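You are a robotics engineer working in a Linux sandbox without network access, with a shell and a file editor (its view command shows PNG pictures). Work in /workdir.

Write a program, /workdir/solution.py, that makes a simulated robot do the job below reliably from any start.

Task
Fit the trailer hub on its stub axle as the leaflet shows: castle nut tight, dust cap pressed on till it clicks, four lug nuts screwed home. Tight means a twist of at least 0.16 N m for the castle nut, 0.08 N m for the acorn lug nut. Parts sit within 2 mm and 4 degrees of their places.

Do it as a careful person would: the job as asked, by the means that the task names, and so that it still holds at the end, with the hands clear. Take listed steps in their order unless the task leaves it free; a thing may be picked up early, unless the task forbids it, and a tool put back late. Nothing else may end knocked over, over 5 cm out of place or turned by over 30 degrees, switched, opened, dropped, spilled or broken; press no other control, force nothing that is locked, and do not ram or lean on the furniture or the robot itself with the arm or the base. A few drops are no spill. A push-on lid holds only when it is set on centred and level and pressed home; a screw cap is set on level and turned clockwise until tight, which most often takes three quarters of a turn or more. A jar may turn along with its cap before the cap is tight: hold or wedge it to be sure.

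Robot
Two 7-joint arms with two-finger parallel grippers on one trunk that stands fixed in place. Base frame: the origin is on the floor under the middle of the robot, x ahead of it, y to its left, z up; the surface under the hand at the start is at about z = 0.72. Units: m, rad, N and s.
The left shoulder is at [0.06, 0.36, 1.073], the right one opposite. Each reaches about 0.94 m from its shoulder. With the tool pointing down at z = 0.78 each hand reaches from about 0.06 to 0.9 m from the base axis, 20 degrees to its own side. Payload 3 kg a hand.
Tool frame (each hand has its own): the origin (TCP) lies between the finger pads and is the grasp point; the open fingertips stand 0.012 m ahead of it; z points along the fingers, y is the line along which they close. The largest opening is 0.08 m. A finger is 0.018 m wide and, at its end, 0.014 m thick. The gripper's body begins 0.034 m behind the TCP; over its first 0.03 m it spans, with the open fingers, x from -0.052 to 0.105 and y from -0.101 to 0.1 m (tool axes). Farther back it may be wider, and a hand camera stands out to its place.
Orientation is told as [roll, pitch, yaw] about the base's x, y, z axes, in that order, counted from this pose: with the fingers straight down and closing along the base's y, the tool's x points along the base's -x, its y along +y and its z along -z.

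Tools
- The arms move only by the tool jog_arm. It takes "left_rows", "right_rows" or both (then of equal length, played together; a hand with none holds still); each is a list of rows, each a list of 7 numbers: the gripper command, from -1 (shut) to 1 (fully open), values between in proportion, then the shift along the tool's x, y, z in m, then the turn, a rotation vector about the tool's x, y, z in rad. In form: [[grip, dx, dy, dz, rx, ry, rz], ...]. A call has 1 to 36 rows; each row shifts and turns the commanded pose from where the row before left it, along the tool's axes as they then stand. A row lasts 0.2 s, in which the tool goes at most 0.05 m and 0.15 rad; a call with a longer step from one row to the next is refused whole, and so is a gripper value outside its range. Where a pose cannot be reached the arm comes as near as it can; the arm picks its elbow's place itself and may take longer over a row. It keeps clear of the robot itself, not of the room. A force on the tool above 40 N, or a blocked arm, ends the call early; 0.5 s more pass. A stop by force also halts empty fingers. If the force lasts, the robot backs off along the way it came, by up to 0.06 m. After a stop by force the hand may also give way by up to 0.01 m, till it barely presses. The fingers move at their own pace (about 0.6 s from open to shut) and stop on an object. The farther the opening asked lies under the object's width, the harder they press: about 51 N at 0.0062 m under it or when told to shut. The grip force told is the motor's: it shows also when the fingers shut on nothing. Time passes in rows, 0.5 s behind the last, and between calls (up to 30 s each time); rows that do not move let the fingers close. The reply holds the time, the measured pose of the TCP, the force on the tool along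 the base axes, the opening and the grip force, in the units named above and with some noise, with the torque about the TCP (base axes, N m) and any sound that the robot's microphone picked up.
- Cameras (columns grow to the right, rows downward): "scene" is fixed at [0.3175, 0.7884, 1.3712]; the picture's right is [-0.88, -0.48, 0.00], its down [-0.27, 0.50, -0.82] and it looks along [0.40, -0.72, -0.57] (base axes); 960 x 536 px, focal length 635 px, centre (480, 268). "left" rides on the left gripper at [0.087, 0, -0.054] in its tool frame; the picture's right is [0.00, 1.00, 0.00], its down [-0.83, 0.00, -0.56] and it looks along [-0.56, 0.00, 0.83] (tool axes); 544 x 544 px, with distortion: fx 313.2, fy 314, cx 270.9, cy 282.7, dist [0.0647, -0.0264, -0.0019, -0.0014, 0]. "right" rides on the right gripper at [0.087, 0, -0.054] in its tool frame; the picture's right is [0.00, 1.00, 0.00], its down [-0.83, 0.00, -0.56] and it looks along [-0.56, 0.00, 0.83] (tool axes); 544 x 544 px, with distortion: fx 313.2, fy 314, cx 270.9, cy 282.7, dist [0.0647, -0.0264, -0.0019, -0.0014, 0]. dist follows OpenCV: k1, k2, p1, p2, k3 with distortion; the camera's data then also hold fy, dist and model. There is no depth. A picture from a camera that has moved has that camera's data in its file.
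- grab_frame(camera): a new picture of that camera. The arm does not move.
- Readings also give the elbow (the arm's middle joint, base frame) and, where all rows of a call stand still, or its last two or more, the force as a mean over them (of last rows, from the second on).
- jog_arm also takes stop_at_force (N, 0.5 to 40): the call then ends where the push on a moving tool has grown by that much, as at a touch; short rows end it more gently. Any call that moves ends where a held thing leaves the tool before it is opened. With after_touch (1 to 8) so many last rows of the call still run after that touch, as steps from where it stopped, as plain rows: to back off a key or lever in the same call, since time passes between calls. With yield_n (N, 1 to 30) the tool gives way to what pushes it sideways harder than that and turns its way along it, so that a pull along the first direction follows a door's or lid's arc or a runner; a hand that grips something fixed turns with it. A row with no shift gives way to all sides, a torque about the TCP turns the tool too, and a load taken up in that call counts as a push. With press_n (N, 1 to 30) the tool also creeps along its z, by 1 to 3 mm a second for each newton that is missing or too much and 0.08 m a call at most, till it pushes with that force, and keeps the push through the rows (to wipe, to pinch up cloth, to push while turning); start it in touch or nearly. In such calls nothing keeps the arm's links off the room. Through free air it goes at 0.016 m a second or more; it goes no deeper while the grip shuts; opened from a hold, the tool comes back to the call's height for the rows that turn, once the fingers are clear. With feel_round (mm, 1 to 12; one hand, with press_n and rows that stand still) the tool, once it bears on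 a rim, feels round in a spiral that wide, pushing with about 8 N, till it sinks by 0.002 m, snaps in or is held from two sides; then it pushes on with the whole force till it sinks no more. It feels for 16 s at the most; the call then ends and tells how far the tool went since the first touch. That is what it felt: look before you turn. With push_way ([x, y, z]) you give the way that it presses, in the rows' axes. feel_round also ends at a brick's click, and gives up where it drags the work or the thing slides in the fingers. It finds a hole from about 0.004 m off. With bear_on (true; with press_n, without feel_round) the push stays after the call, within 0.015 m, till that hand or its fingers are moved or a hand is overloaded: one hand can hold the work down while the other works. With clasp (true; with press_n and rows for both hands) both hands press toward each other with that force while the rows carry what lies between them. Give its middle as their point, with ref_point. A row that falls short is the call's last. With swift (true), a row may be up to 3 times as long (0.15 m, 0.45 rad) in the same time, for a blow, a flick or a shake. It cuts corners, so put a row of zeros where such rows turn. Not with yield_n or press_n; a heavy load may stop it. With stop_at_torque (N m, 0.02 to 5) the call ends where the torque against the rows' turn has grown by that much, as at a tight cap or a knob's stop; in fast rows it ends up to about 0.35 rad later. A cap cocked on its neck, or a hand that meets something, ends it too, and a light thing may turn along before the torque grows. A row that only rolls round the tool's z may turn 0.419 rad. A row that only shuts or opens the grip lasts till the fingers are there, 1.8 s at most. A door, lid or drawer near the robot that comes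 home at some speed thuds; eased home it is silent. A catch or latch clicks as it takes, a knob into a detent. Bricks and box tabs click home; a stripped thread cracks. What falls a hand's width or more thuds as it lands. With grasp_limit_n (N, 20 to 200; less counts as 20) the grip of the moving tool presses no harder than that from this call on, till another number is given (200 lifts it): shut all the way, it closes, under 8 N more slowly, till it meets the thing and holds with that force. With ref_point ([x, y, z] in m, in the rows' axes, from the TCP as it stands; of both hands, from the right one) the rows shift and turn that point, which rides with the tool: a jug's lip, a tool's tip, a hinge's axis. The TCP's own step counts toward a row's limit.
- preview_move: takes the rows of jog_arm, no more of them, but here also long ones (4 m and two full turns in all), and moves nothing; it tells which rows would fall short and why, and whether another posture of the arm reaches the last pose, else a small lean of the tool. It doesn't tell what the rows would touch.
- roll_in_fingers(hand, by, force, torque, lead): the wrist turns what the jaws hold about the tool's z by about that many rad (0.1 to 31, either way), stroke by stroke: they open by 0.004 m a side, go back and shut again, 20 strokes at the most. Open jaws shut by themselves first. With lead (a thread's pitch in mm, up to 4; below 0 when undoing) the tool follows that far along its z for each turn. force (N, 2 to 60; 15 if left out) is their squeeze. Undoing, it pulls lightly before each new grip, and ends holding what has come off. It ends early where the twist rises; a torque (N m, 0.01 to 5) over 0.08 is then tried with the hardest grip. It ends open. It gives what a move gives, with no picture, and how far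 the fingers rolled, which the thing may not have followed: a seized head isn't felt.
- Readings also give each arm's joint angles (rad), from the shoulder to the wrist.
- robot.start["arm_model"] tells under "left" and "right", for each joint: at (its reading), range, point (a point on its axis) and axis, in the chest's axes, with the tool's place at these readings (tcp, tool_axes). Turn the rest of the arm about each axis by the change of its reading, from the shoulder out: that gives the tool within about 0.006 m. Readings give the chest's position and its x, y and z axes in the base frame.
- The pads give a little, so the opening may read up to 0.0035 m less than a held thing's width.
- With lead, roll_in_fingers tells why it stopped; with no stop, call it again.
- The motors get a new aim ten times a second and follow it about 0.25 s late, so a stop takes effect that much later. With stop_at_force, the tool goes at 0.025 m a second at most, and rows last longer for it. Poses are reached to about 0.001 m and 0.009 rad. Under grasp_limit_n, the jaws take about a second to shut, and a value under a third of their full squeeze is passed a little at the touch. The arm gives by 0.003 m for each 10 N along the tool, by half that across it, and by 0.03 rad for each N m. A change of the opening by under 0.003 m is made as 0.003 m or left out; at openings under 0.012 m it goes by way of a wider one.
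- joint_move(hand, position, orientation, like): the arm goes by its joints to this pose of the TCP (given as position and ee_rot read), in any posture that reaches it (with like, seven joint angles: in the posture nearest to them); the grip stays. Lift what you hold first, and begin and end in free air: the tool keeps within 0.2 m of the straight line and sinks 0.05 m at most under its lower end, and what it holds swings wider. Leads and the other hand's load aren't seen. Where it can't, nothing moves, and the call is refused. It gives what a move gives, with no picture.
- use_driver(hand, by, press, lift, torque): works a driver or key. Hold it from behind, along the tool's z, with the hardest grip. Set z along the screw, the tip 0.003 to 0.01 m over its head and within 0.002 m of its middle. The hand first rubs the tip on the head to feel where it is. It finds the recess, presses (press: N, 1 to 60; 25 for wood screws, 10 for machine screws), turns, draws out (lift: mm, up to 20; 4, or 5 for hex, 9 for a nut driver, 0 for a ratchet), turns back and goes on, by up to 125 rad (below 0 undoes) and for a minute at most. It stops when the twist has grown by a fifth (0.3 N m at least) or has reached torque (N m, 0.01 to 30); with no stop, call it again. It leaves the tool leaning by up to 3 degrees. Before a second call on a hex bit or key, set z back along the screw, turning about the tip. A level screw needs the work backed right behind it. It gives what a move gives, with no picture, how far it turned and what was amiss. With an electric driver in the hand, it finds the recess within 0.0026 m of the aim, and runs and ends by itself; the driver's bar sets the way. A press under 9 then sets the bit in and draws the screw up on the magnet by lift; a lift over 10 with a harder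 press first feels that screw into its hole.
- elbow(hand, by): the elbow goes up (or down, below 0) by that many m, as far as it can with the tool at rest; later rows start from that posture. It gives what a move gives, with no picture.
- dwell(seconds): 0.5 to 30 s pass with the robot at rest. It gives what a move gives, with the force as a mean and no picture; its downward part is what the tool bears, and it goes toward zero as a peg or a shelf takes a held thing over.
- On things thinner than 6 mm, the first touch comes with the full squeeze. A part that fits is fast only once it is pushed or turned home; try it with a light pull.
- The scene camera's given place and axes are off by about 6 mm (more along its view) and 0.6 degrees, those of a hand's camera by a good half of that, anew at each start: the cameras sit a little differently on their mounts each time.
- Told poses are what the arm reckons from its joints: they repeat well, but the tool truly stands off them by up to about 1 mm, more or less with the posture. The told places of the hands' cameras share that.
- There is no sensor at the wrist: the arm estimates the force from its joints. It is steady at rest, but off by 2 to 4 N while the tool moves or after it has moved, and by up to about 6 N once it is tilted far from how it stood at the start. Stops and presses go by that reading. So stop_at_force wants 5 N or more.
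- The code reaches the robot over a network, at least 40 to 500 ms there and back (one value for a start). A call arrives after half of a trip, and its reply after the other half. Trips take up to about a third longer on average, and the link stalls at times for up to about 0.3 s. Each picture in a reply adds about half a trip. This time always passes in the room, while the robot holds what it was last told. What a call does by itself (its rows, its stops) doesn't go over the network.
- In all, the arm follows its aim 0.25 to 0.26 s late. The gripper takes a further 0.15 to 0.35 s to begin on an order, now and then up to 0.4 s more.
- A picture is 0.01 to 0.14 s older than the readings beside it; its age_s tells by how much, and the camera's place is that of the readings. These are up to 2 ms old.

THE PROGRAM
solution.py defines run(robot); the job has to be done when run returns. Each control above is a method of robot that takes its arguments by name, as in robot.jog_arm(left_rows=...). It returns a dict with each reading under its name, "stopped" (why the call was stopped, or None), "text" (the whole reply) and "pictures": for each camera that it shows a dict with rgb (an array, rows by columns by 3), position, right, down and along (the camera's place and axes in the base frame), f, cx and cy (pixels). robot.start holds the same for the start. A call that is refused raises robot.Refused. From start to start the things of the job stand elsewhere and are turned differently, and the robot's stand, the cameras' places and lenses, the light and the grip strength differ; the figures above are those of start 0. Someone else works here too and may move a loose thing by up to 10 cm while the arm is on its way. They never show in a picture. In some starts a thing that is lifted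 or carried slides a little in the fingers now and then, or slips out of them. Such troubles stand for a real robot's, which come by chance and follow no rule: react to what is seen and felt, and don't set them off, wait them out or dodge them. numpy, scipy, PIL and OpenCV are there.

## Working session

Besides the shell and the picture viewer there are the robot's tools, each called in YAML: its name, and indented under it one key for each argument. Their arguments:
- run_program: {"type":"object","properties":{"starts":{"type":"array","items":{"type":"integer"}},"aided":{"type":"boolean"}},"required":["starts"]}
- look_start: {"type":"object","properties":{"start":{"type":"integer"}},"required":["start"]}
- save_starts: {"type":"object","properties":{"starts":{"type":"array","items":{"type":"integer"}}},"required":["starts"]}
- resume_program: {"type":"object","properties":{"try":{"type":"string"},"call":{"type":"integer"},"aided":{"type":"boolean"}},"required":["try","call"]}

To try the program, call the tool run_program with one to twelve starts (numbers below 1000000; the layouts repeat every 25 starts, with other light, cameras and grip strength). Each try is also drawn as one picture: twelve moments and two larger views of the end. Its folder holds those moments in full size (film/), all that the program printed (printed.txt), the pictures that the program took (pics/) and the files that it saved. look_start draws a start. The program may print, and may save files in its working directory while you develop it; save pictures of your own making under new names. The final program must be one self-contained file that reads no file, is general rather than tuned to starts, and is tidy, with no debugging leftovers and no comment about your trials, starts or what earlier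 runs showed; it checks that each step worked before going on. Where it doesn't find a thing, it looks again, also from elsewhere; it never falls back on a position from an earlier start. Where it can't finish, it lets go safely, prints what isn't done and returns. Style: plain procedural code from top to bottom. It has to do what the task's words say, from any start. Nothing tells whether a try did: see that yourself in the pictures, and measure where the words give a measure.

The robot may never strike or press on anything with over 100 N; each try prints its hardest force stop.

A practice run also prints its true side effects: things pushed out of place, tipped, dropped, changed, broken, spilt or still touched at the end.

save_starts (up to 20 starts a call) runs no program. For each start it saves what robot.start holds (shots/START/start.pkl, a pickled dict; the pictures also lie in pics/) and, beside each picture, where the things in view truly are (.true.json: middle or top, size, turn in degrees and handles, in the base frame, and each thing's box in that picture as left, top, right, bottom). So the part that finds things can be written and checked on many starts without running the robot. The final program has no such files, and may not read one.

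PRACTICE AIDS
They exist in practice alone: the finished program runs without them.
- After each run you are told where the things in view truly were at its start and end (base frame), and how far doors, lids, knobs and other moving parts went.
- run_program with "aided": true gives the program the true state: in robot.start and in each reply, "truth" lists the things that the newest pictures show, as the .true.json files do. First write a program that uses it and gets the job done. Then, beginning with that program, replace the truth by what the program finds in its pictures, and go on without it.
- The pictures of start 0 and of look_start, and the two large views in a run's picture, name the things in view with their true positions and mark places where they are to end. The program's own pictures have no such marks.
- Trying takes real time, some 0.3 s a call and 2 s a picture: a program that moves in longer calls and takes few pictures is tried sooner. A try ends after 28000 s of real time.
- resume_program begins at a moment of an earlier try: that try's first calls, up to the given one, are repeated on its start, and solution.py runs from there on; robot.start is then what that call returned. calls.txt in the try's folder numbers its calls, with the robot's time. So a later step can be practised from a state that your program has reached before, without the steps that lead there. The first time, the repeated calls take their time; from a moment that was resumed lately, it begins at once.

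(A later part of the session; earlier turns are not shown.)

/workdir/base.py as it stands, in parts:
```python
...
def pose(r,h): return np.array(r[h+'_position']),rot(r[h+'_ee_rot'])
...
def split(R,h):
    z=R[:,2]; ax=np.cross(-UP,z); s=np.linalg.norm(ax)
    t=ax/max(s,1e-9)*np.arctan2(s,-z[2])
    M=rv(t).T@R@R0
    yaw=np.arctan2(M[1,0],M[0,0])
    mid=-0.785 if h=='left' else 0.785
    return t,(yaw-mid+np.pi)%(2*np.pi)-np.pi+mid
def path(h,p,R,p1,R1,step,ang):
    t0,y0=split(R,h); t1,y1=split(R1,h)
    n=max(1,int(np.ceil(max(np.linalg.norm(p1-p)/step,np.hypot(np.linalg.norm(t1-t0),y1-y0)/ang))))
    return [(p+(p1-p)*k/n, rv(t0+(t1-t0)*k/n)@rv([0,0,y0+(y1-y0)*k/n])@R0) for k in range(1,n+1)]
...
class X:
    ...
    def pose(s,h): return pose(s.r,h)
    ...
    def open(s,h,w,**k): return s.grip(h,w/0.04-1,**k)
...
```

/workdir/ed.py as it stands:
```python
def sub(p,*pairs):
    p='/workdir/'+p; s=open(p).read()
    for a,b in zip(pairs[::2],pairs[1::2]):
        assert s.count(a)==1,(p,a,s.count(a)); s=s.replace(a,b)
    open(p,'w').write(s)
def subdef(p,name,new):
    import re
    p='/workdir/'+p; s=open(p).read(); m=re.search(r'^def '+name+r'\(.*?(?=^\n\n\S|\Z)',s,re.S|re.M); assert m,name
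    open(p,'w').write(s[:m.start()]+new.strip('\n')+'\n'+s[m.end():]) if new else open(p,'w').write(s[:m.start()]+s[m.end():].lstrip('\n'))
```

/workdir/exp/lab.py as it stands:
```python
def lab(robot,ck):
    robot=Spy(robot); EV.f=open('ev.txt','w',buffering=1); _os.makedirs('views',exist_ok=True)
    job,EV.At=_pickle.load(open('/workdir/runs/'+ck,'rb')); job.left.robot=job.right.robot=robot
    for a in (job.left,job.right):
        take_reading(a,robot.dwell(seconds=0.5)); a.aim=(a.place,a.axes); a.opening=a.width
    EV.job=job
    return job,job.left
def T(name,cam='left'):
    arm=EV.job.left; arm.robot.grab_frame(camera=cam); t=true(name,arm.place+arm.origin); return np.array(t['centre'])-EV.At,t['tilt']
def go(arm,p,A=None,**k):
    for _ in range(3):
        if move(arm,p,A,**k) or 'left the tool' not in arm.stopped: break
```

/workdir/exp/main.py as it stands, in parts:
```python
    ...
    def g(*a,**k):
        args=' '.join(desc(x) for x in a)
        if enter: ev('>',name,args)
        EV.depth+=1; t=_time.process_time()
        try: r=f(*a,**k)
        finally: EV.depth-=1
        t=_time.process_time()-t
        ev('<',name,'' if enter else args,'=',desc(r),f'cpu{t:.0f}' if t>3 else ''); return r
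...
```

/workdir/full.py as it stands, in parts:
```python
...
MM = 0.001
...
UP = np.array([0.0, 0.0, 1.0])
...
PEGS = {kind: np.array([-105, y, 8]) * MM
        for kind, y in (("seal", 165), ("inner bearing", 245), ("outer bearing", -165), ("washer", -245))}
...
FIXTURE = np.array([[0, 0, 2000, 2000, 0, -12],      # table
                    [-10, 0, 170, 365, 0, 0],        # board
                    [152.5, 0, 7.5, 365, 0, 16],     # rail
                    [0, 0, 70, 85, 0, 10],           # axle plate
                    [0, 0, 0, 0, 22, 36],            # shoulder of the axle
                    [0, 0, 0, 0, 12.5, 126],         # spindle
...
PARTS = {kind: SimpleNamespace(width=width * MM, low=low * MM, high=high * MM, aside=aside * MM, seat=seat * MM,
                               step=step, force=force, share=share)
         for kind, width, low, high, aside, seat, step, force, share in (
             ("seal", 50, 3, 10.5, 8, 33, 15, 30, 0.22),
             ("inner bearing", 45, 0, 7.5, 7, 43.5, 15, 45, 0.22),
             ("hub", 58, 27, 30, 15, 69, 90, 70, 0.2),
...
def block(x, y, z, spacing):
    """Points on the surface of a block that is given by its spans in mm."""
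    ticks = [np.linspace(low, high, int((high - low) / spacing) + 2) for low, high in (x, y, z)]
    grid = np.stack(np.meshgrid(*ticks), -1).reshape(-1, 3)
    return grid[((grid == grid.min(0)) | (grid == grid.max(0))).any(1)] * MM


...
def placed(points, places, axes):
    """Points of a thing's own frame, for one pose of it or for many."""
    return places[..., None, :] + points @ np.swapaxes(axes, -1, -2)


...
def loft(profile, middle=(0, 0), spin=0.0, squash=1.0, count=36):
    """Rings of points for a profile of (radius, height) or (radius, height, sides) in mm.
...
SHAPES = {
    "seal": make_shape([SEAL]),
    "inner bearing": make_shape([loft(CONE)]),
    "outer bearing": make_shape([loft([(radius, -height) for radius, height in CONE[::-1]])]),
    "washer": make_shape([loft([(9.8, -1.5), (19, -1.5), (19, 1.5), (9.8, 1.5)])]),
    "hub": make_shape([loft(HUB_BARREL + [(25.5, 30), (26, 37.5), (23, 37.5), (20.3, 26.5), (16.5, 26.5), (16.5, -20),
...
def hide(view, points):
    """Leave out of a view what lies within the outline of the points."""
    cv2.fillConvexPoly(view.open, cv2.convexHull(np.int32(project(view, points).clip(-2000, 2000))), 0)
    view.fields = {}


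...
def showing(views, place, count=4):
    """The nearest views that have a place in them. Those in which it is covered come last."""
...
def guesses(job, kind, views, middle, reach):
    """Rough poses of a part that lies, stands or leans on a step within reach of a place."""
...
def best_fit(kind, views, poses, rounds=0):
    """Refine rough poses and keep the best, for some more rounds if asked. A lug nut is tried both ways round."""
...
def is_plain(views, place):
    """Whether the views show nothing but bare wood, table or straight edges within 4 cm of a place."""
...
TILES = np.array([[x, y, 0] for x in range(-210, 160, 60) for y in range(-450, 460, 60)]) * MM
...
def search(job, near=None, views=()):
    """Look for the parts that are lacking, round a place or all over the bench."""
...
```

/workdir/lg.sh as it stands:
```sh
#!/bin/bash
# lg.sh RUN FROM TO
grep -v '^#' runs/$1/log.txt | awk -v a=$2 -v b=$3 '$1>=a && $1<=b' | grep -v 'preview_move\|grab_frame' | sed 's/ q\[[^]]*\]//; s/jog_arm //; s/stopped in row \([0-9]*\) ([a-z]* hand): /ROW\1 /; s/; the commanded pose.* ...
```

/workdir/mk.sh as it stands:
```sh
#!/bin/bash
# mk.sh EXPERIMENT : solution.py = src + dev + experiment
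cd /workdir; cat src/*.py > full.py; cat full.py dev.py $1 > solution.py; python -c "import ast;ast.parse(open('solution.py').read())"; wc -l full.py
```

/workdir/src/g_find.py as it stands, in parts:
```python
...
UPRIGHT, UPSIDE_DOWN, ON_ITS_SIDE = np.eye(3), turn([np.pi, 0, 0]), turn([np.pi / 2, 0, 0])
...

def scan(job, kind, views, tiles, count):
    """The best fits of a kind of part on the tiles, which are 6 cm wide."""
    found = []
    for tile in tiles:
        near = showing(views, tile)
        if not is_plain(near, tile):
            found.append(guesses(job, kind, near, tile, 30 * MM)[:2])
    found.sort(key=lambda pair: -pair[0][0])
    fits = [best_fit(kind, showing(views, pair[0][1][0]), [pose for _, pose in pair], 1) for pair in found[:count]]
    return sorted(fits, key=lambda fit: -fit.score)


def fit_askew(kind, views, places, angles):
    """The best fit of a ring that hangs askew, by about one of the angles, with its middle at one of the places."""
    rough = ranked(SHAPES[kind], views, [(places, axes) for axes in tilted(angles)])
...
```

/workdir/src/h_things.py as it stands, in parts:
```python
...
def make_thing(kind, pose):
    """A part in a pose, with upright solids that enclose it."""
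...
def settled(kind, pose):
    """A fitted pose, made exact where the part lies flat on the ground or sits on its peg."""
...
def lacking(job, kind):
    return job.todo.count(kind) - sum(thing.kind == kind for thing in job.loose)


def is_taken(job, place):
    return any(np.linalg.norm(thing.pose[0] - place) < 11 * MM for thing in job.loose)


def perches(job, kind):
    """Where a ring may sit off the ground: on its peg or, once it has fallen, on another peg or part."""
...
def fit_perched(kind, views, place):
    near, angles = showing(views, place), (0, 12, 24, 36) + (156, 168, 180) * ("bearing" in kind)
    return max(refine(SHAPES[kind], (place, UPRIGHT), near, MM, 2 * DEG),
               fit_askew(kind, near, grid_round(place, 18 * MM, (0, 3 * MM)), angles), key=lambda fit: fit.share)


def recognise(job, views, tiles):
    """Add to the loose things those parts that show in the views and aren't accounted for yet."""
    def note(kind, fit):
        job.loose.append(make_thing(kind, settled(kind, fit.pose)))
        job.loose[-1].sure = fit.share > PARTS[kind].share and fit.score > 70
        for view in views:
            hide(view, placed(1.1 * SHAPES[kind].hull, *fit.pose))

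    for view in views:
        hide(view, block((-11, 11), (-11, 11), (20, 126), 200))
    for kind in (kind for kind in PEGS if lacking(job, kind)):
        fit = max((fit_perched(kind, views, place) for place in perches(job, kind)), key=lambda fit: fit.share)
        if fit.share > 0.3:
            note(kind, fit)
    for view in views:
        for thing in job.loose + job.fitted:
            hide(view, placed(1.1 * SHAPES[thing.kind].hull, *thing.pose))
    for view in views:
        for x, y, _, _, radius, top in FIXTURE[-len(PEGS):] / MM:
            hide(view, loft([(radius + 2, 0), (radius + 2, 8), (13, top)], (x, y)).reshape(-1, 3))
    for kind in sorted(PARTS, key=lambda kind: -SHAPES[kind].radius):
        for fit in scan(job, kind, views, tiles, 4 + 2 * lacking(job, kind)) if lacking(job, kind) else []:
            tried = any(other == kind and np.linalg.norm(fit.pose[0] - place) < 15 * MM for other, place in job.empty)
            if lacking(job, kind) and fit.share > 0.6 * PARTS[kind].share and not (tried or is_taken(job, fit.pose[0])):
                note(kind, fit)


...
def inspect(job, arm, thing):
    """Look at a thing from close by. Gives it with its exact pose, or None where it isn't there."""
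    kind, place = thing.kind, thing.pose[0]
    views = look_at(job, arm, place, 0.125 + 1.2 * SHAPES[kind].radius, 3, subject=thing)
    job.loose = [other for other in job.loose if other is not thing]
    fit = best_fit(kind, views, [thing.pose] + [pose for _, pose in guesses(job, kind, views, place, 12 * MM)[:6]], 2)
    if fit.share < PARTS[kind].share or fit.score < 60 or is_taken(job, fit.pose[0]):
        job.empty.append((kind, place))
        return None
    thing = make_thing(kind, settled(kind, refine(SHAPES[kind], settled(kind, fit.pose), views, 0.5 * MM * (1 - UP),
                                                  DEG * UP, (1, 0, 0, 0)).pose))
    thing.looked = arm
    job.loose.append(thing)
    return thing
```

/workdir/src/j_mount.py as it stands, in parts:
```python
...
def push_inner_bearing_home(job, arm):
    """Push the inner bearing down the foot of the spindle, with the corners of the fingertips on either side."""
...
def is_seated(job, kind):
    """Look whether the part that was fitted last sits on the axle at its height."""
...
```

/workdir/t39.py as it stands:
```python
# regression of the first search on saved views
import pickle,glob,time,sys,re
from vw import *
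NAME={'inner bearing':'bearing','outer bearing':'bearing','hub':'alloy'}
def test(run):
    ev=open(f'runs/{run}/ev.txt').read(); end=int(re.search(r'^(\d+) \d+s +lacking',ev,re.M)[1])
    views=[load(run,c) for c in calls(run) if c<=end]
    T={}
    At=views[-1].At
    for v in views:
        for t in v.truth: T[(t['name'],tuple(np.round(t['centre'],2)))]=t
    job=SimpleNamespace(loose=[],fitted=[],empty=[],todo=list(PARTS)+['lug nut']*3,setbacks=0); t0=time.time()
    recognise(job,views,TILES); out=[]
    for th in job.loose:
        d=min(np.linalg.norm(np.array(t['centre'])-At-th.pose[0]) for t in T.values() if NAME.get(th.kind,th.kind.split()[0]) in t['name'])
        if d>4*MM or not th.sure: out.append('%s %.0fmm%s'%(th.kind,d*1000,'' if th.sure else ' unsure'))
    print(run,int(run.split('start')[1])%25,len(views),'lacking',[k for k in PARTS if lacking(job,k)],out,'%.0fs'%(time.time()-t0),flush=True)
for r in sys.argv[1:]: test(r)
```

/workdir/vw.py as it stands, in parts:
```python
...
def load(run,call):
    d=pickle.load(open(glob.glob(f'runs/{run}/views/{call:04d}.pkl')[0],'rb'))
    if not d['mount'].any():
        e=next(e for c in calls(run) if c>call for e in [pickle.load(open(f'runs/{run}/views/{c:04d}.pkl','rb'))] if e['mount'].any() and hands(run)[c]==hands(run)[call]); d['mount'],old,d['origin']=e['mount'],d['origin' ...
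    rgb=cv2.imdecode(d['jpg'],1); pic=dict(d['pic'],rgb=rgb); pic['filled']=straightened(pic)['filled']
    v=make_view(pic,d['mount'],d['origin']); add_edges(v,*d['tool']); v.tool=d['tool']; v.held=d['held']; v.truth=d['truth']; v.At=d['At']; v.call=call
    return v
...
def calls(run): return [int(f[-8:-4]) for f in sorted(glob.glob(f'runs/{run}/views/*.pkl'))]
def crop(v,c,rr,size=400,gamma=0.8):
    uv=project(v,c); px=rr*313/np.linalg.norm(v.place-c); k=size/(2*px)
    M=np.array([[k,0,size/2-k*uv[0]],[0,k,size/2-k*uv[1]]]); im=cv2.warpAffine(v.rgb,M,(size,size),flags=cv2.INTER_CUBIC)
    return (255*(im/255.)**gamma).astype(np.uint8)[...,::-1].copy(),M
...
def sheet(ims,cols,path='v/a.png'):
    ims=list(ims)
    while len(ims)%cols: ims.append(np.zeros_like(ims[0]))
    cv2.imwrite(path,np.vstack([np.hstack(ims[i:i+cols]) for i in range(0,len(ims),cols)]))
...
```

```bash
cd /workdir; export OMP_NUM_THREADS=1 OPENBLAS_NUM_THREADS=1; cat runs/030_start151/printed.txt | tail -3; cat > t40.py <<'E'
from vw import *
import full,re
run=sys.argv[1]; c=np.array(eval(sys.argv[3]))*MM; kind=sys.argv[2]
ev=open(f'runs/{run}/ev.txt').read(); end=int(re.search(r'^(\d+) \d+s +lacking',ev,re.M)[1])
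views=[load(run,k) for k in calls(run) if k<=end]
print([(t['name'],((np.array(t['centre'])-views[-1].At)*1000).round(),t['tilt']) for v in views for t in v.truth if 'lug' in t['name']][-4:])
job=SimpleNamespace(setbacks=0)
for tile in TILES[np.linalg.norm(TILES-c,axis=1)<0.06]:
    near=showing(views,tile); g=guesses(job,kind,near,tile,30*MM)
    print(tile*1000,is_plain(near,tile),[v.call for v in near],[(round(s,1),(p[0]*1000).round(),round(np.degrees(np.arccos(p[1][2,2])))) for s,p in g[:3]])
    f=best_fit(kind,showing(views,g[0][1][0]),[p for _,p in g[:2]],1); print('   ',f.pose[0]*1000,f.share,f.score)
allg=sorted([guesses(job,kind,showing(views,t),t,30*MM)[0][0] for t in TILES if not is_plain(showing(views,t),t)])[::-1]; print(np.round(allg[:20],1))
ims=[]
for v in showing(views,c,4):
    im,M=crop(v,c,0.04,300); cv2.putText(im,'%d %.0f'%(v.call,1000*np.linalg.norm(v.place-c)),(4,14),0,0.45,(0,255,255),1); ims.append(im)
sheet(ims,4)
E
python t40.py 030_start151 'castle nut' '(-187,-369,2)'
```

```text
RuntimeError: too many searches

calls 510 clock 727.7 real 732
[('acorn lug nut', array([-205.,   -3.,   -2.]), 90), ('acorn lug nut', array([-156., -230.,   10.]), 90), ('acorn lug nut', array([-173., -141.,   10.]), 90), ('acorn lug nut', array([ 133., -249.,   10.]), 90)]
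[-210. -390.    0.] False [45, 48, 28, 86] [(np.float64(5.6), array([-186., -369.,    2.]), 18), (np.float64(5.5), array([-186., -369.,    3.]), 144), (np.float64(5.4), array([-186., -369.,    3.]), 162)]
    [-186.66 -368.47    2.16] 0.18848014290213944 129.62805099487304
[-210. -330.    0.] False [45, 48, 28, 74] [(np.float64(2.0), array([-189., -360.,    2.]), 144), (np.float64(1.8), array([-198., -360.,   -4.]), 180), (np.float64(1.8), array([-195., -360.,   -0.]), 162)]
    [-187.02 -366.55    3.63] 0.1399676137135992 48.695418167114255
[-150. -390.    0.] False [48, 45, 34, 28] [(np.float64(2.8), array([-180., -372.,    3.]), 162), (np.float64(2.5), array([-180., -372.,    3.]), 144), (np.float64(2.0), array([-180., -369.,    8.]), 180)]
    [-185.79 -368.1     1.21] 0.18425333147121487 105.51130218505858
[-150. -330.    0.] False [45, 48, 51, 66] [(np.float64(1.6), array([-162., -354.,   12.]), 162), (np.float64(1.5), array([-162., -351.,    8.]), 180), (np.float64(1.5), array([-165., -348.,    8.]), 180)]
    [-161.65 -348.98    5.45] 0.038554564549485026 -72.55996270179749
[11.2 11.1 10.8  9.6  9.3  7.8  6.9  6.6  6.6  6.4  6.1  5.6  4.7  4.6  4.   3.6  3.6  3.6  3.4  3.3]
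```

View /workdir/v/a.png

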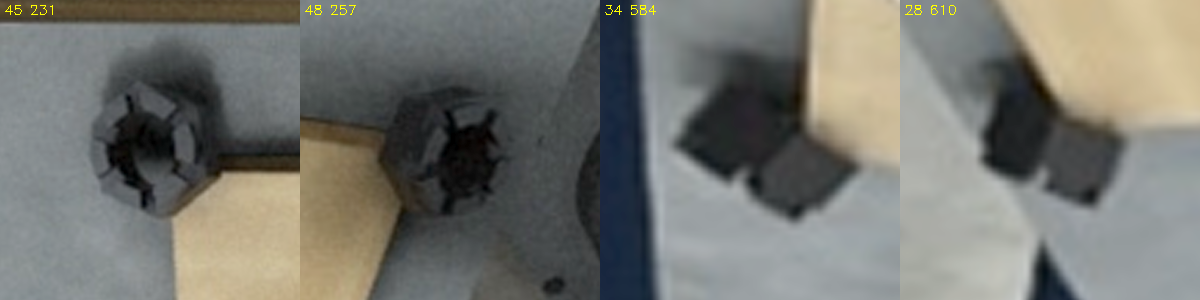

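```bash
cd /workdir; export OMP_NUM_THREADS=1 OPENBLAS_NUM_THREADS=1; cat > /tmp/p.py <<'E'
import sys; sys.path.insert(0,'/workdir')
from ed import *
subdef('src/h_things.py','recognise','''
def note(job, views, kind, fit):
    """Count a part among the loose things, and leave it out of the views from now on."""
    job.loose.append(make_thing(kind, settled(kind, fit.pose)))
    job.loose[-1].sure = is_convincing(kind, fit)
    for view in views:
        hide(view, placed(1.1 * SHAPES[kind].hull, *fit.pose))


def recognise(job, views, tiles):
    """Add to the loose things those parts that show in the views and aren't accounted for yet."""
    for view in views:
        hide(view, block((-11, 11), (-11, 11), (20, 126), 200))
    for kind in (kind for kind in PEGS if lacking(job, kind)):
        fit = max((fit_perched(kind, views, place) for place in perches(job, kind)), key=lambda fit: fit.share)
        if fit.share > 0.3:
            note(job, views, kind, fit)
    for view in views:
        for thing in job.loose + job.fitted:
            hide(view, placed(1.1 * SHAPES[thing.kind].hull, *thing.pose))
        for x, y, _, _, radius, top in FIXTURE[-len(PEGS):] / MM:
            hide(view, loft([(radius + 2, 0), (radius + 2, 8), (13, top)], (x, y)).reshape(-1, 3))
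    # What is clear is noted first, so that it can't be mistaken for what is faint.
    for strictness in (1, 0.6):
        for kind in sorted(PARTS, key=lambda kind: -SHAPES[kind].radius):
            for fit in scan(job, kind, views, tiles, 4 + 2 * lacking(job, kind)) if lacking(job, kind) else []:
                place = fit.pose[0]
                tried = any(other == kind and np.linalg.norm(place - spot) < 15 * MM for other, spot in job.empty)
                if lacking(job, kind) and is_convincing(kind, fit, strictness) and not (tried or is_taken(job, place)):
                    note(job, views, kind, fit)
''')
sub('src/h_things.py','''def is_taken(job, place):''','''def is_convincing(kind, fit, strictness=1):
    return fit.share > strictness * PARTS[kind].share and fit.score > 200 * strictness - 130


def is_taken(job, place):''','fit.share < PARTS[kind].share or fit.score < 60 or is_taken(job, fit.pose[0])','not is_convincing(kind, fit) or is_taken(job, fit.pose[0])')
subdef('src/g_find.py','scan','''
def scan(job, kind, views, tiles, count):
    """The best fits of a kind of part on the tiles, which are 6 cm wide."""
    found = []
    for tile in tiles:
        near = showing(views, tile)
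        if not is_plain(near, tile):
            found.append(guesses(job, kind, near, tile, 30 * MM)[:2])
    fits = []
    for (_, best), (_, second) in sorted(found, key=lambda pair: -pair[0][0]):
        if len(fits) < count and all(np.linalg.norm(best[0] - fit.pose[0]) > 12 * MM for fit in fits):
            fits.append(best_fit(kind, showing(views, best[0]), [best, second], 1))
    return sorted(fits, key=lambda fit: -fit.score)
''')
E
python /tmp/p.py; cat src/*.py > full.py; python - <<'E'
import glob,re,collections
D=collections.defaultdict(list)
for f in sorted(glob.glob('/workdir/runs/*/ev.txt')):
    r=f.split('/')[3]; s=open(f).read(); m=re.search(r'^(\d+) \d+s +lacking.* (\d+) views',s,re.M)
    if m and int(m[2])>=20 and glob.glob(f'/workdir/runs/{r}/views/0092.pkl')+glob.glob(f'/workdir/runs/{r}/views/00[89]*.pkl'): D[int(r.split('start')[1])%25].append(r)
seen=set(); out=[]
for k in sorted(D):
    L=[]
    for r in D[k][::-1]:
        s=r.split('start')[1]
        if s not in seen: seen.add(s); L.append(r)
    out+=L
print(len(out),sorted(D)); open('/workdir/reg.txt','w').write(' '.join(out))
E
python t39.py 030_start151 043_start176; (python t39.py $(cat reg.txt) > reg_out.txt 2>&1 &)
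```

```text
45 [0, 1, 2, 3, 4, 5, 6, 7, 8, 9, 10, 11, 12, 13, 14, 15, 16, 17, 18, 19, 20, 22, 24]
030_start151 1 28 lacking [] [] 45s
043_start176 1 28 lacking [] [] 47s
```

```bash
cd /workdir; cat > exp/e44.py <<'E'
def run(robot):
    job,arm=lab(robot,'043_start182/ck_131.pkl'); kind='inner bearing'; job.loose=[t for t in job.loose if t.kind!=kind]
    job.fitted.append(make_thing(kind,(PARTS[kind].seat*UP,UPRIGHT)))
    try:
        print(is_seated(job,kind),T('bearing'))
        push_inner_bearing_home(job,arm); print(is_seated(job,kind),T('bearing'))
    except Exception: print(_tb.format_exc()[-300:])
E
cat exp/main.py exp/lab.py exp/e44.py > exp/cur.py; ./mk.sh exp/cur.py
```

```text
1815 full.py
```

resume_program:
  try: "043_start182"
  call: 157
  aided: true

```text
start 182: the program ran to its end; ended at 269 s after 28 calls; force stops 0; side effects: none; picture: runs/044_start182/film.png
truly, at the start (base frame, m): grease seal middle [0.66, 0.285, 0.743], turned -90.0 degrees; taper bearing middle [0.66, 0.365, 0.747], turned -90.0 degrees; taper bearing middle [0.66, -0.045, 0.747], turned -90.0 degrees; alloy trailer hub middle [0.832, 0.388, 0.77], turned 69.0 degrees; spindle washer middle [0.66, -0.125, 0.741], turned -90.0 degrees; castle nut middle [0.787, -0.262, 0.727], turned -111.0 degrees; dust cap middle [0.671, -0.208, 0.75], turned -87.0 degrees; acorn lug nut middle [0.827, -0.196, 0.742], turned -110.0 degrees; acorn lug nut middle [0.599, -0.119, 0.742], turned 90.0 degrees; acorn lug nut middle [0.72, 0.237, 0.742], turned -50.0 degrees; acorn lug nut middle [0.715, 0.005, 0.742], turned -27.0 degrees; stub axle middle [0.765, 0.12, 0.795], turned -90.0 degrees; trailer hub board middle [0.755, 0.12, 0.734],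 turned -90.0 degrees
truly, at the end (base frame, m): grease seal middle [0.765, 0.12, 0.765], turned -2.0 degrees; taper bearing middle [0.765, 0.12, 0.776], turned -38.0 degrees; taper bearing middle [0.66, -0.045, 0.747], turned -90.0 degrees; alloy trailer hub middle [0.832, 0.388, 0.77], turned 69.0 degrees; spindle washer middle [0.66, -0.125, 0.741], turned -90.0 degrees; castle nut middle [0.787, -0.262, 0.727], turned -111.0 degrees; dust cap middle [0.671, -0.208, 0.75], turned -87.0 degrees; acorn lug nut middle [0.827, -0.196, 0.742], turned -110.0 degrees; acorn lug nut middle [0.599, -0.119, 0.742], turned 90.0 degrees; acorn lug nut middle [0.715, 0.005, 0.742], turned -27.0 degrees; stub axle middle [0.765, 0.12, 0.795], turned -90.0 degrees; trailer hub board middle [0.755, 0.12, 0.734], turned -90.0 degrees; trailer hub leaflet middle [1.087, 0.081, 0.853], turned -100.0 degrees
False (array([0.   , 0.   , 0.048]), 4)
True (array([0.   , 0.   , 0.044]), 0)
```

```bash
cd /workdir; cat > near.py <<'E'
import sys,glob,re
for f in sorted(glob.glob(f'runs/{sys.argv[1]}*/ev.txt')):
    if len(sys.argv)>2 and f.split('start')[1].split('/')[0] in sys.argv[2:]: continue
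    out=[]; L=[re.sub(' +',' ',l.strip()) for l in open(f)]; last=''
    for i,l in enumerate(L):
        c=l.split()[0] if l else ''; b=' '.join(l.split()[2:])
        if b.startswith('> pick_up') or b.startswith('> inspect'): last=' '.join(b.split()[2:4]).split('(')[0]
        t=None
        if re.match(r'< (pick_up|set_down|put_on_axle|tighten_castle_nut|press_cap_home|set_nut_on_stud|screw_home|fetch|bring_home) += False',b): t=b.split()[1]+'✗'+(f'[{last}]' if 'pick_up' in b or 'set_' in b or 'put_' in b else '')
        elif re.match(r'< (is_seated|lower_onto|bring_over|reach_stud|run_down_nut|tighten_nut).* = False',b): t=b.split()[1]+'✗'+(b.split()[2] if 'is_seated' in b else '')
        elif b.startswith('< inspect = None'): t=f'gone[{last}]'
        elif b.startswith('> search') and int(c)>60: t='SEARCH' if 'None' in b else 'near'
        elif b.startswith(('> push_down','> centre_seal','> turn_over','> look_on_spindle')): t=b.split()[1]
        elif b.startswith('stop') and ('thud' in b or 'crack' in b): t='THUD'
        elif b.startswith('stop') and 'left the tool' in b and last.split()[-1]!='seal': t='LEFT'+f'[{last}]'
        elif b.startswith('stop') and ('blocked' in b or 'reach' in b or 'above' in b): t='BLOCK'
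        elif b.startswith('see_held') and 'False' in b.split('was')[0]: t='unseen'
        elif b.startswith('> set_down'): t='sd'
        if t: out.append(f'{c}:{t}' if t!='sd' else t)
    print(f.split('/')[1],' '.join(out),'| turn_hub',sum('> turn_hub' in l for l in L),'screw',sum('> screw_home' in l for l in L))
E
python near.py 043 176 182; cat reg_out.txt
```

```text
043_start178 sd 160:is_seated✗seal 160:centre_seal 169:push_down 185:is_seated✗seal 185:centre_seal sd sd | turn_hub 4 screw 4
043_start184 136:is_seated✗seal 136:centre_seal 177:LEFT[L inner] 177:bring_over✗ 177:put_on_axle✗[L inner] 179:near sd 311:LEFT[R washer] 311:set_down✗[R washer] 313:near sd 473:LEFT[R dust] 474:pick_up✗[R dust] 476:near sd sd sd 721:LEFT[R lug] 721:set_down✗[R lug] 723:near sd sd sd | turn_hub 4 screw 4
043_start186 sd sd sd sd sd sd 831:LEFT[R lug] 831:set_down✗[R lug] 833:near sd | turn_hub 4 screw 4
043_start190 129:THUD 182:is_seated✗inner 182:push_down 276:LEFT[L washer] 276:bring_over✗ 276:put_on_axle✗[L washer] 278:near 331:turn_over sd 363:turn_over sd 461:pick_up✗[L dust] 470:gone[L dust] 470:near sd sd | turn_hub 4 screw 4
043_start192 sd 132:unseen 132:pick_up✗[L seal] 133:unseen 134:unseen 136:near sd 309:is_seated✗outer 309:push_down sd sd sd sd | turn_hub 5 screw 4
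043_start194 101:gone[L castle] 101:SEARCH 296:is_seated✗outer 296:push_down 312:is_seated✗outer 312:push_down sd sd sd sd sd sd | turn_hub 4 screw 4
030_start150 0 28 lacking [] [] 46s
043_start176 1 28 lacking [] [] 44s
030_start151 1 28 lacking [] [] 43s
018_start1 1 26 lacking [] [] 46s
Traceback (most recent call last):
  File "/workdir/t39.py", line 18, in <module>
    for r in sys.argv[1:]: test(r)
                           ~~~~^^^
  File "/workdir/t39.py", line 13, in test
    recognise(job,views,TILES); out=[]
    ~~~~~~~~~^^^^^^^^^^^^^^^^^
  File "/workdir/full.py", line 944, in recognise
    for fit in scan(job, kind, views, tiles, 4 + 2 * lacking(job, kind)) if lacking(job, kind) else []:
               ~~~~^^^^^^^^^^^^^^^^^^^^^^^^^^^^^^^^^^^^^^^^^^^^^^^^^^^^^
  File "/workdir/full.py", line 830, in scan
    for (_, best), (_, second) in sorted(found, key=lambda pair: -pair[0][0]):
        ^^^^^^^^^^^^^^^^^^^^^^
ValueError: not enough values to unpack (expected 2, got 1)
```

```bash
cd /workdir; export OMP_NUM_THREADS=1 OPENBLAS_NUM_THREADS=1; cat > /tmp/p.py <<'E'
import sys; sys.path.insert(0,'/workdir')
from ed import *
sub('src/g_find.py','''    for (_, best), (_, second) in sorted(found, key=lambda pair: -pair[0][0]):
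        if len(fits) < count and all(np.linalg.norm(best[0] - fit.pose[0]) > 12 * MM for fit in fits):
            fits.append(best_fit(kind, showing(views, best[0]), [best, second], 1))
''','''    for pair in sorted(found, key=lambda pair: -pair[0][0]):
        poses = [pose for _, pose in pair]
        if len(fits) < count and all(np.linalg.norm(poses[0][0] - fit.pose[0]) > 12 * MM for fit in fits):
            fits.append(best_fit(kind, showing(views, poses[0][0]), poses, 1))
''')
E
python /tmp/p.py; cat src/*.py > full.py; (python t39.py $(cut -d' ' -f5- reg.txt) > reg_out.txt 2>&1 &) ; E(){ awk -v a=$2 -v b=$3 '$1>=a && $1<=b' runs/$1/ev.txt | sed 's/  */ /g' | grep -v 'carry_out\|fetch\|inspect\| way ' | cut -c1-${4:-170}; echo; }; E 043_start178 138 210;  E 043_start190 120 196; E 043_start192 122 150; E 043_start194 278 322
```

```text
138 221s see_held seal True was (-8.0,-0.0,5.5) up-0 fit (-7.7,-0.0,5.1) up1 sh 0.20 0.20 0.20 0.19 0.18 0.17 0.16 sc112 w41.4 TRUE in hand (-2.3,-0.6,1.3) t9
138 221s < bring_over L (0.0,0.0,141.0) 0.0000 = True 
140 224s < lowest_height L = 0.0875 
146 230s stop l (-6.1,0.6,104.4) goal (-8.0,0.0,93.5) F [ 3.7 -0.8 0. ] w49.2 stopped in row 2 (left hand): the force on the tool changed 
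146 230s < lower_onto L 0.1290 0.1150 0.0875 # = True 
146 230s steer (-0.0,0.3,-0.5) (-0.1,0.4,0.2) (0.4,-0.4,0.1) (0.2,-0.3,-0.5) end (1.9,0.6,98.9)
148 233s < put_on_axle = True 
148 233s > bring_home seal
154 237s upright seal fit[(-0.0,0.7,32.0) tilt0 dir-113 sh0.06 sc-62] yaw2 2 views TRUE d(-1.0,-0.7,67.0) y-87 t40
160 248s upright seal fit[(-0.4,0.6,32.1) tilt0 dir159 sh0.06 sc-133] yaw0 4 views TRUE d(-0.6,-0.6,66.9) y-87 t40
160 248s < is_seated seal = False 
160 248s > centre_seal L
169 256s < centre_seal = False 
169 256s > push_down L seal -1.5708
173 269s < push_down = None 
179 274s upright seal fit[(2.2,0.8,35.2) tilt2 dir28 sh0.17 sc117] yaw7 2 views TRUE d(-0.2,0.2,1.8) y-91 t12
185 279s upright seal fit[(0.7,0.5,37.0) tilt1 dir22 sh0.13 sc96] yaw6 4 views TRUE d(1.3,0.5,-0.0) y-91 t12
185 279s < is_seated seal = False 
185 279s > centre_seal L
202 299s < centre_seal = True 
208 307s upright seal fit[(-0.1,-1.0,32.9) tilt1 dir92 sh0.38 sc463] yaw-1 2 views TRUE d(-0.9,1.0,0.1) y-89 t0
208 307s < is_seated seal = True 
208 307s < bring_home = True 
208 307s < fit_on_axle = True cpu4
209 308s CHECKPOINT inner bearing
209 308s > fit_on_axle inner bearing

122 197s stop l (-105.5,164.9,23.9) goal (-105.5,165.6,54.0) F [ 1.4 1.3 -1. ] w40.6 stopped in row 1 (left hand): the held thing left the tool; 
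124 198s see_held seal True was (-0.0,-0.0,2.4) up-0 fit (-0.5,0.0,3.3) up2 sh 0.40 0.40 0.40 0.40 0.40 0.40 0.40 sc333 w40.6 TRUE in hand (-0.8,-0.1,3.7) t1
124 198s < pick_up = True 
124 198s > put_on_axle L
127 203s see_held seal True was (-0.0,-0.0,2.4) up-0 fit (0.4,0.0,3.5) up2 sh 0.33 0.33 0.34 0.32 0.32 0.32 0.33 sc266 w40.6 TRUE in hand (0.2,-0.4,3.4) t0
127 203s < bring_over L (0.0,0.0,141.0) 0.0000 = True 
129 207s stop l (0.0,0.2,121.2) goal (-0.0,0.0,121.4) F [2. 0.5 0. ] w46.6 ['heard: thud']
129 207s < lowest_height L = 0.0910 
135 213s < lower_onto L 0.1290 0.1150 0.0910 # = True 
135 213s steer (0.1,0.2,-0.2) (0.2,0.5,0.5) (-0.1,-0.0,-0.2) (-0.1,-0.0,-0.1) end (0.2,-0.0,91.6)
137 216s < put_on_axle = True 
137 216s > bring_home seal
143 221s upright seal fit[(-0.6,0.6,33.5) tilt0 dir133 sh0.41 sc532] yaw-0 2 views TRUE d(0.6,0.4,-0.5) y-15 t0
143 221s < is_seated seal = True 
143 221s < bring_home = True 
143 221s < fit_on_axle = True 
144 222s CHECKPOINT inner bearing
144 222s > fit_on_axle inner bearing
153 235s close inner bearing fit[(-105.8,245.3,14.7) tilt1 dir102 sh0.48 sc1202] 3 views TRUE d(0.8,-0.3,0.3) y-90 t0
153 235s > pick_up L inner bearing(-105.8,245.3,15.0) tilt0 dir101 TRUE d(0.8,-0.3,0.0) y-90 t0 [grasp[(-105.8,245.3,15.0) pitch0 o61 c0.01] x6]
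159 245s < pick_up = True 
159 245s > put_on_axle L
162 249s see_held inner bearing True was (-0.1,-0.0,0.1) up-0 fit (0.5,0.0,-0.3) up-1 sh 0.31 0.28 0.25 0.30 0.29 0.24 0.30 sc259 w43.4 TRUE in hand (0.1,-0.2,-0.0) t0
162 249s < bring_over L (0.0,0.0,145.0) 0.0000 = True 
162 249s < lowest_height L = 0.0925 
168 256s stop l (-0.2,0.3,106.5) goal (-0.1,0.0,93.7) F [ 2.9 2.9 -1.8] w42.9 stopped in row 2 (left hand): the force on the tool changed 
168 256s < lower_onto L 0.1330 0.1190 0.0925 # = True 
168 256s steer (0.2,-0.4,-1.0) (-0.6,-0.4,-0.5) (0.1,-0.1,-0.6) (0.5,0.7,0.7) end (-0.1,0.3,106.4)
170 259s < put_on_axle = True 
170 259s > bring_home inner bearing
176 264s upright inner bearing fit[(-0.7,1.0,31.9) tilt1 dir168 sh0.23 sc228] yaw-4 2 views TRUE d(0.7,-1.0,75.1) y-47 t5
182 274s upright inner bearing fit[(-0.2,0.3,32.2) tilt4 dir117 sh0.21 sc368] yaw-1 4 views TRUE d(0.2,-0.3,74.8) y-47 t5
182 274s < is_seated inner bearing = False 
182 274s > push_down L inner bearing -1.5708
186 288s < push_down = None 
192 293s upright inner bearing fit[(0.0,0.2,44.2) tilt1 dir130 sh0.34 sc425] yaw6 2 views TRUE d(-0.0,-0.2,-0.2) y-48 t0
192 293s < is_seated inner bearing = True 
192 293s < bring_home = True 
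192 293s < fit_on_axle = True 
193 295s CHECKPOINT hub
193 295s > fit_on_axle hub

122 223s close seal fit[(-105.4,165.0,11.8) tilt1 dir93 sh0.49 sc1156] 3 views TRUE d(0.4,0.0,-0.8) y-90 t0
122 223s > pick_up L seal(-105.5,165.0,11.0) tilt0 dir93 TRUE d(0.5,0.0,0.0) y-90 t0 [grasp[(-105.5,165.0,14.0) pitch0 o66 c0.01] x6]
128 235s stop l (-105.9,165.1,20.8) goal (-105.4,165.0,21.0) F [-0.2 -0.8 -0.3] w40.4 stopped in row 7 (left hand): the held thing left the tool; 
130 238s stop l (-105.6,164.9,42.7) goal (-105.4,165.0,54.0) F [ 0. -1.8 0.1] w42.3 stopped in row 3 (left hand): the held thing left the tool; 
132 239s see_held seal False was (-0.1,-0.0,2.7) up-0 fit (2.2,-0.0,6.9) up-18 sh 0.01 0.01 0.02 0.01 0.01 0.01 0.04 sc-86 w42.3 TRUE in hand (-5.1,0.8,41.0) t12
132 239s < pick_up = False 
132 239s > recover L
133 239s see_held seal False was (-0.1,-0.0,2.7) up-0 fit (2.5,-0.0,5.9) up-21 sh 0.01 0.02 0.01 0.03 0.02 0.01 0.04 sc-82 w42.3 TRUE in hand (-5.1,0.8,41.0) t12
134 239s see_held seal False was (-0.1,-0.0,2.7) up-0 fit (2.6,-0.0,5.8) up-21 sh 0.01 0.02 0.01 0.02 0.01 0.01 0.04 sc-84 w42.3 TRUE in hand (-5.1,0.8,41.0) t12
136 244s > search (-105.4,165.1,54.0) []
148 261s found seal(-105.1,160.2,13.5) tilt12 dir-83 TRUE d(0.1,-0.2,-0.5) y-108 t12
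148 261s lacking [] 4 views
148 261s < search = None 
148 261s < recover = None 

282 449s < lower_onto L 0.1330 0.1190 0.1105 # = True 
282 449s steer (-0.1,-0.3,-0.3) (-0.2,0.4,-0.3) (-0.2,-0.1,-0.2) (0.2,-0.4,0.1) end (0.1,-0.1,111.5)
284 452s < put_on_axle = True 
284 452s > bring_home outer bearing
290 457s upright outer bearing fit[(-0.9,1.2,107.6) tilt7 dir85 sh0.36 sc492] yaw10 2 views TRUE d(0.9,-0.2,-0.6) y-5 t171
296 464s upright outer bearing fit[(0.1,2.0,107.0) tilt4 dir118 sh0.36 sc1016] yaw6 4 views TRUE d(-0.1,-1.0,0.0) y-5 t171
296 464s < is_seated outer bearing = False 
296 464s > push_down L outer bearing -1.5708
300 474s < push_down = None 
306 480s upright outer bearing fit[(-0.3,0.6,105.1) tilt7 dir83 sh0.41 sc597] yaw0 2 views TRUE d(0.3,-0.6,-0.1) y-3 t172
312 491s upright outer bearing fit[(-0.2,0.7,105.3) tilt7 dir90 sh0.37 sc997] yaw7 4 views TRUE d(0.2,-0.7,-0.3) y-3 t172
312 491s < is_seated outer bearing = False 
312 491s > push_down L outer bearing 0.0000
316 503s < push_down = None 
322 509s upright outer bearing fit[(0.2,0.4,105.1) tilt5 dir98 sh0.41 sc586] yaw8 2 views TRUE d(-0.2,-0.4,-0.1) y-1 t174
```

```bash
cd /workdir; cat > t41.py <<'E'
import sys,glob,pickle,re,numpy as np
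for d in sorted(sum([glob.glob(f'runs/{a}*') for a in sys.argv[1:]],[])):
    ev=open(d+'/ev.txt').read(); m=re.search(r'^(\d+) \d+s CHECKPOINT washer',ev,re.M); m2=re.search(r'^(\d+) \d+s CHECKPOINT dust',ev,re.M)
    if not m2: continue
    S={}; first=None
    for f in sorted(glob.glob(d+'/views/*.pkl')):
        c=int(f[-8:-4])
        if c<int(m[1])-8: continue
        v=pickle.load(open(f,'rb'))
        ax=next((np.array(t['centre']) for t in v['truth'] if 'stub' in t['name']),None)
        for t in v['truth']:
            p=(np.array(t['centre'])-v['At'])*1000
            if np.hypot(*p[:2])<8 and 'board' not in t['name'] and 'stub' not in t['name']:
                k=t['name'].split()[-1]+('O' if 'bearing' in t['name'] and p[2]>80 else '')
                S[k]=(c,p[2],t['tilt'])
                if k=='bearingO' and not first: first=(p[2],t['tilt'])
    print(d[5:],'bearing at first z%.0f t%.0f'%first,'castle done',m2[1],' '.join('%s@%d z%.0f t%.0f'%(k,*x) for k,x in S.items()))
E
python t41.py 043 036_start166 036_start165 025_start137 042; awk '$1>=322 && $1<=420' runs/043_start194/ev.txt | sed 's/  */ /g' | grep 'upright\|is_seated\|stop \|steer' | cut -c1-150
```

```text
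025_start137 bearing at first z105 t176 castle done 400 seal@1047 z33 t0 bearing@1047 z44 t0 bearingO@1047 z103 t180 hub@1047 z69 t0 washer@1047 z111 t0 nut@1047 z121 t0 cap@1047 z118 t0
036_start165 bearing at first z103 t180 castle done 638 bearingO@698 z103 t180 hub@770 z69 t0 washer@698 z111 t0 nut@770 z121 t0 cap@770 z118 t0
036_start166 bearing at first z104 t177 castle done 611 bearingO@770 z103 t180 hub@839 z69 t0 washer@770 z111 t0 nut@770 z121 t0 cap@839 z118 t0
043_start178 bearing at first z103 t180 castle done 407 seal@940 z33 t0 bearing@940 z44 t0 bearingO@940 z103 t180 hub@940 z69 t0 washer@940 z111 t0 nut@940 z121 t0 cap@940 z118 t0
043_start184 bearing at first z103 t180 castle done 456 seal@1200 z33 t0 bearing@1200 z44 t0 bearingO@1200 z103 t180 hub@1200 z69 t0 washer@1200 z111 t0 nut@1200 z121 t0 cap@1200 z118 t0
043_start186 bearing at first z103 t180 castle done 378 seal@962 z33 t0 bearing@962 z44 t0 bearingO@962 z103 t180 hub@962 z69 t0 washer@962 z111 t0 nut@962 z121 t0 cap@962 z118 t0
043_start190 bearing at first z103 t180 castle done 449 seal@1038 z33 t0 bearing@1038 z44 t0 bearingO@1038 z103 t180 hub@1038 z69 t0 washer@1038 z111 t0 nut@1038 z121 t0 cap@1038 z118 t0
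043_start192 bearing at first z103 t180 castle done 444 seal@1006 z33 t0 bearing@1006 z44 t0 bearingO@1006 z103 t180 hub@1006 z69 t0 washer@1006 z111 t0 nut@1006 z121 t0 cap@1006 z118 t0
043_start194 bearing at first z105 t174 castle done 430 seal@1099 z33 t0 bearing@1099 z44 t0 bearingO@1099 z103 t180 hub@1099 z69 t0 washer@1099 z111 t0 nut@1099 z121 t0 cap@1099 z118 t0
322 509s upright outer bearing fit[(0.2,0.4,105.1) tilt5 dir98 sh0.41 sc586] yaw8 2 views TRUE d(-0.2,-0.4,-0.1) y-1 t174
328 516s upright outer bearing fit[(0.6,1.1,104.7) tilt3 dir93 sh0.38 sc1079] yaw5 4 views TRUE d(-0.6,-1.1,0.3) y-1 t174
328 516s < is_seated outer bearing = True 
353 556s stop l (0.4,-0.1,126.6) goal (0.4,-0.0,123.7) F [-0.9 -0.8 -0.4] w35.8 stopped in row 1 (left hand): the force on the tool changed 
353 556s steer (0.4,-0.5,0.1) (0.3,0.0,-0.3) (-0.5,0.1,-0.1) (-0.1,-0.1,0.1) end (-0.0,-0.1,119.8)
361 566s upright washer fit[(0.4,0.3,112.5) tilt1 dir-162 sh0.28 sc179] yaw-4 2 views TRUE d(0.6,-0.3,1.5) y-1 t6
361 566s < is_seated washer = True 
386 608s stop l (-2.1,-3.4,134.3) goal (-1.9,-3.3,133.0) F [ 0.3 -1.7 0.3] w29.3 stopped in row 5 (left hand): the force on the tool changed 
386 608s steer (0.1,0.0,0.2) (-0.2,-0.4,0.2) (0.2,0.0,-0.1) (0.3,0.4,-0.4) end (-0.2,-0.1,127.4)
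417 708s stop l (-0.8,-0.9,129.8) goal (0.0,0.0,128.5) F [ 0.1 -0.4 -0.3] w29.4 stopped in row 2 (left hand): the torque grew by the amount 
```

```bash
cd /workdir; export OMP_NUM_THREADS=1; E(){ awk -v a=$2 -v b=$3 '$1>=a && $1<=b' runs/$1/ev.txt | sed 's/  */ /g' | grep -v 'carry_out\|fetch\|inspect\| way ' | cut -c1-${4:-190}; echo; }; E 043_start178 126 138; ./lg.sh 043_start194 312 316 | cut -c1-150; grep -h 'see_held seal True' runs/0[234]*/ev.txt | python -c "
import sys,re,numpy as np
for l in sys.stdin:
    m=re.search(r'was \((.*?)\).*fit \((.*?)\).* sh (.*) sc.*in hand \((.*?)\) t(\d+)',l)
    if not m: continue
    w,f,t=[np.array(eval(m[i])) for i in (1,2,4)]; sh=max(map(float,m[3].split()))
    if np.linalg.norm(f-t)>3 or sh<0.27: print(w,f,t,m[5],sh)
"; python vw.py held 043_start178:$(grep 'see_held seal' runs/043_start178/ev.txt | cut -d' ' -f1 | paste -sd,)
```

```text
126 204s close seal fit[(-105.6,165.1,10.8) tilt0 dir151 sh0.49 sc1114] 3 views TRUE d(0.6,-0.1,0.2) y-90 t0
126 204s > pick_up L seal(-105.6,165.1,11.0) tilt0 dir151 TRUE d(0.6,-0.1,0.0) y-90 t0 [grasp[(-105.6,165.1,14.0) pitch0 o66 c0.29] x6]
132 215s stop l (-105.8,165.2,21.3) goal (-105.6,165.1,21.0) F [ 0.7 0.2 -0.6] w41.4 stopped in row 7 (left hand): the held thing left the tool; 
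135 217s see_held seal True was (-0.3,0.0,2.4) up-0 fit (-8.0,-0.0,5.5) up1 sh 0.19 0.17 0.17 0.14 0.23 0.17 0.15 sc131 w41.4 TRUE in hand (-2.3,-0.0,0.8) t9
135 217s < pick_up = True 
135 217s > put_on_axle L
138 221s see_held seal True was (-8.0,-0.0,5.5) up-0 fit (-7.7,-0.0,5.1) up1 sh 0.20 0.20 0.20 0.19 0.18 0.17 0.16 sc112 w41.4 TRUE in hand (-2.3,-0.6,1.3) t9
138 221s < bring_over L (0.0,0.0,141.0) 0.0000 = True 

314 497.4 l n=20  p[0.7656,0.1199,0.8925] r[0.0,0.0,0.003] F[-0.7,-2.0,0.5] T[0.11,-0.16,0.15] w0.0281 g0.1  
315 502.1 l n=19 {'force': 15} p[0.7658,0.119,0.8592] r[-0.005,-0.003,0.0] F[-2.4,-2.0,6.1] T[-0.08,-0.1,0.08] w0.0282 g0.1  
316 503.5 l n=3  p[0.7655,0.1196,0.892] r[0.0,0.002,0.001] F[-1.0,-1.1,-1.4] T[0.05,-0.07,0.06] w0.0281 g0.1  
[-0.2 -0.   3.1] [-10.4  -0.   12.2] [-0.6  0.1  4.6] 1 0.29
[-10.4  -0.   12.2] [-9.8 -0.  12.5] [-0.1 -0.3  5.7] 9 0.27
[-0.  -0.   2.6] [ 0.8 -0.   5.9] [-0.9 -0.7  5.5] 0 0.19
[-0.  -0.   6.5] [-7.8  0.  11.5] [ 0.  -0.   7.4] 1 0.25
[-7.8  0.  11.5] [-10.7   0.   12. ] [-0.7  0.3  6. ] 0 0.2
[0.4 0.  3.1] [ 0.4 -0.   8.4] [-0.   0.5  7.6] 0 0.25
[0.  0.  2.9] [-5.8  0.  10.9] [-0.6  0.4  6. ] 0 0.27
[-5.8  0.  10.9] [-6.8  0.  14.8] [0.2 1.2 9.7] 6 0.28
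[-6.2 -0.  14.4] [-7.3  0.  14.7] [-0.   0.7  9.1] 6 0.29
[-0.1 -0.   2.3] [-0.6  0.  16.2] [-0.1 -0.1 25.4] 0 0.4
[ 0.2 -0.   2.9] [-3.3  0.   9.5] [0.8 0.4 7.2] 0 0.38
[-0.7  0.   5.2] [-3.8 -0.   8.7] [-0.7 -1.   6.8] 1 0.35
[0.  0.  9.9] [-1.1  0.   9.4] [-0.7 -0.4  9.7] 0 0.19
[0.  0.  2.3] [-2.9 -0.   4.8] [ 0.2 -0.   4.6] 1 0.42
[-0.   0.   2.8] [ 1.9 -0.   4.1] [-1.1  0.5  5.7] 2 0.38
[-0.1 -0.   2.9] [-4.3  0.   4.9] [-1.2  1.4  4.3] 5 0.31
[-0.3  0.   2.4] [-8.  -0.   5.5] [-2.3 -0.   0.8] 9 0.23
[-8.  -0.   5.5] [-7.7 -0.   5.1] [-2.3 -0.6  1.3] 9 0.2
[ 0.2 -0.   2.7] [-3.2 -0.   3.1] [-0.3 -0.1  2.2] 1 0.39
[ 0.2 -0.   0.9] [-3.4 -0.   3.3] [-1.2  0.8  1.4] 1 0.34
```

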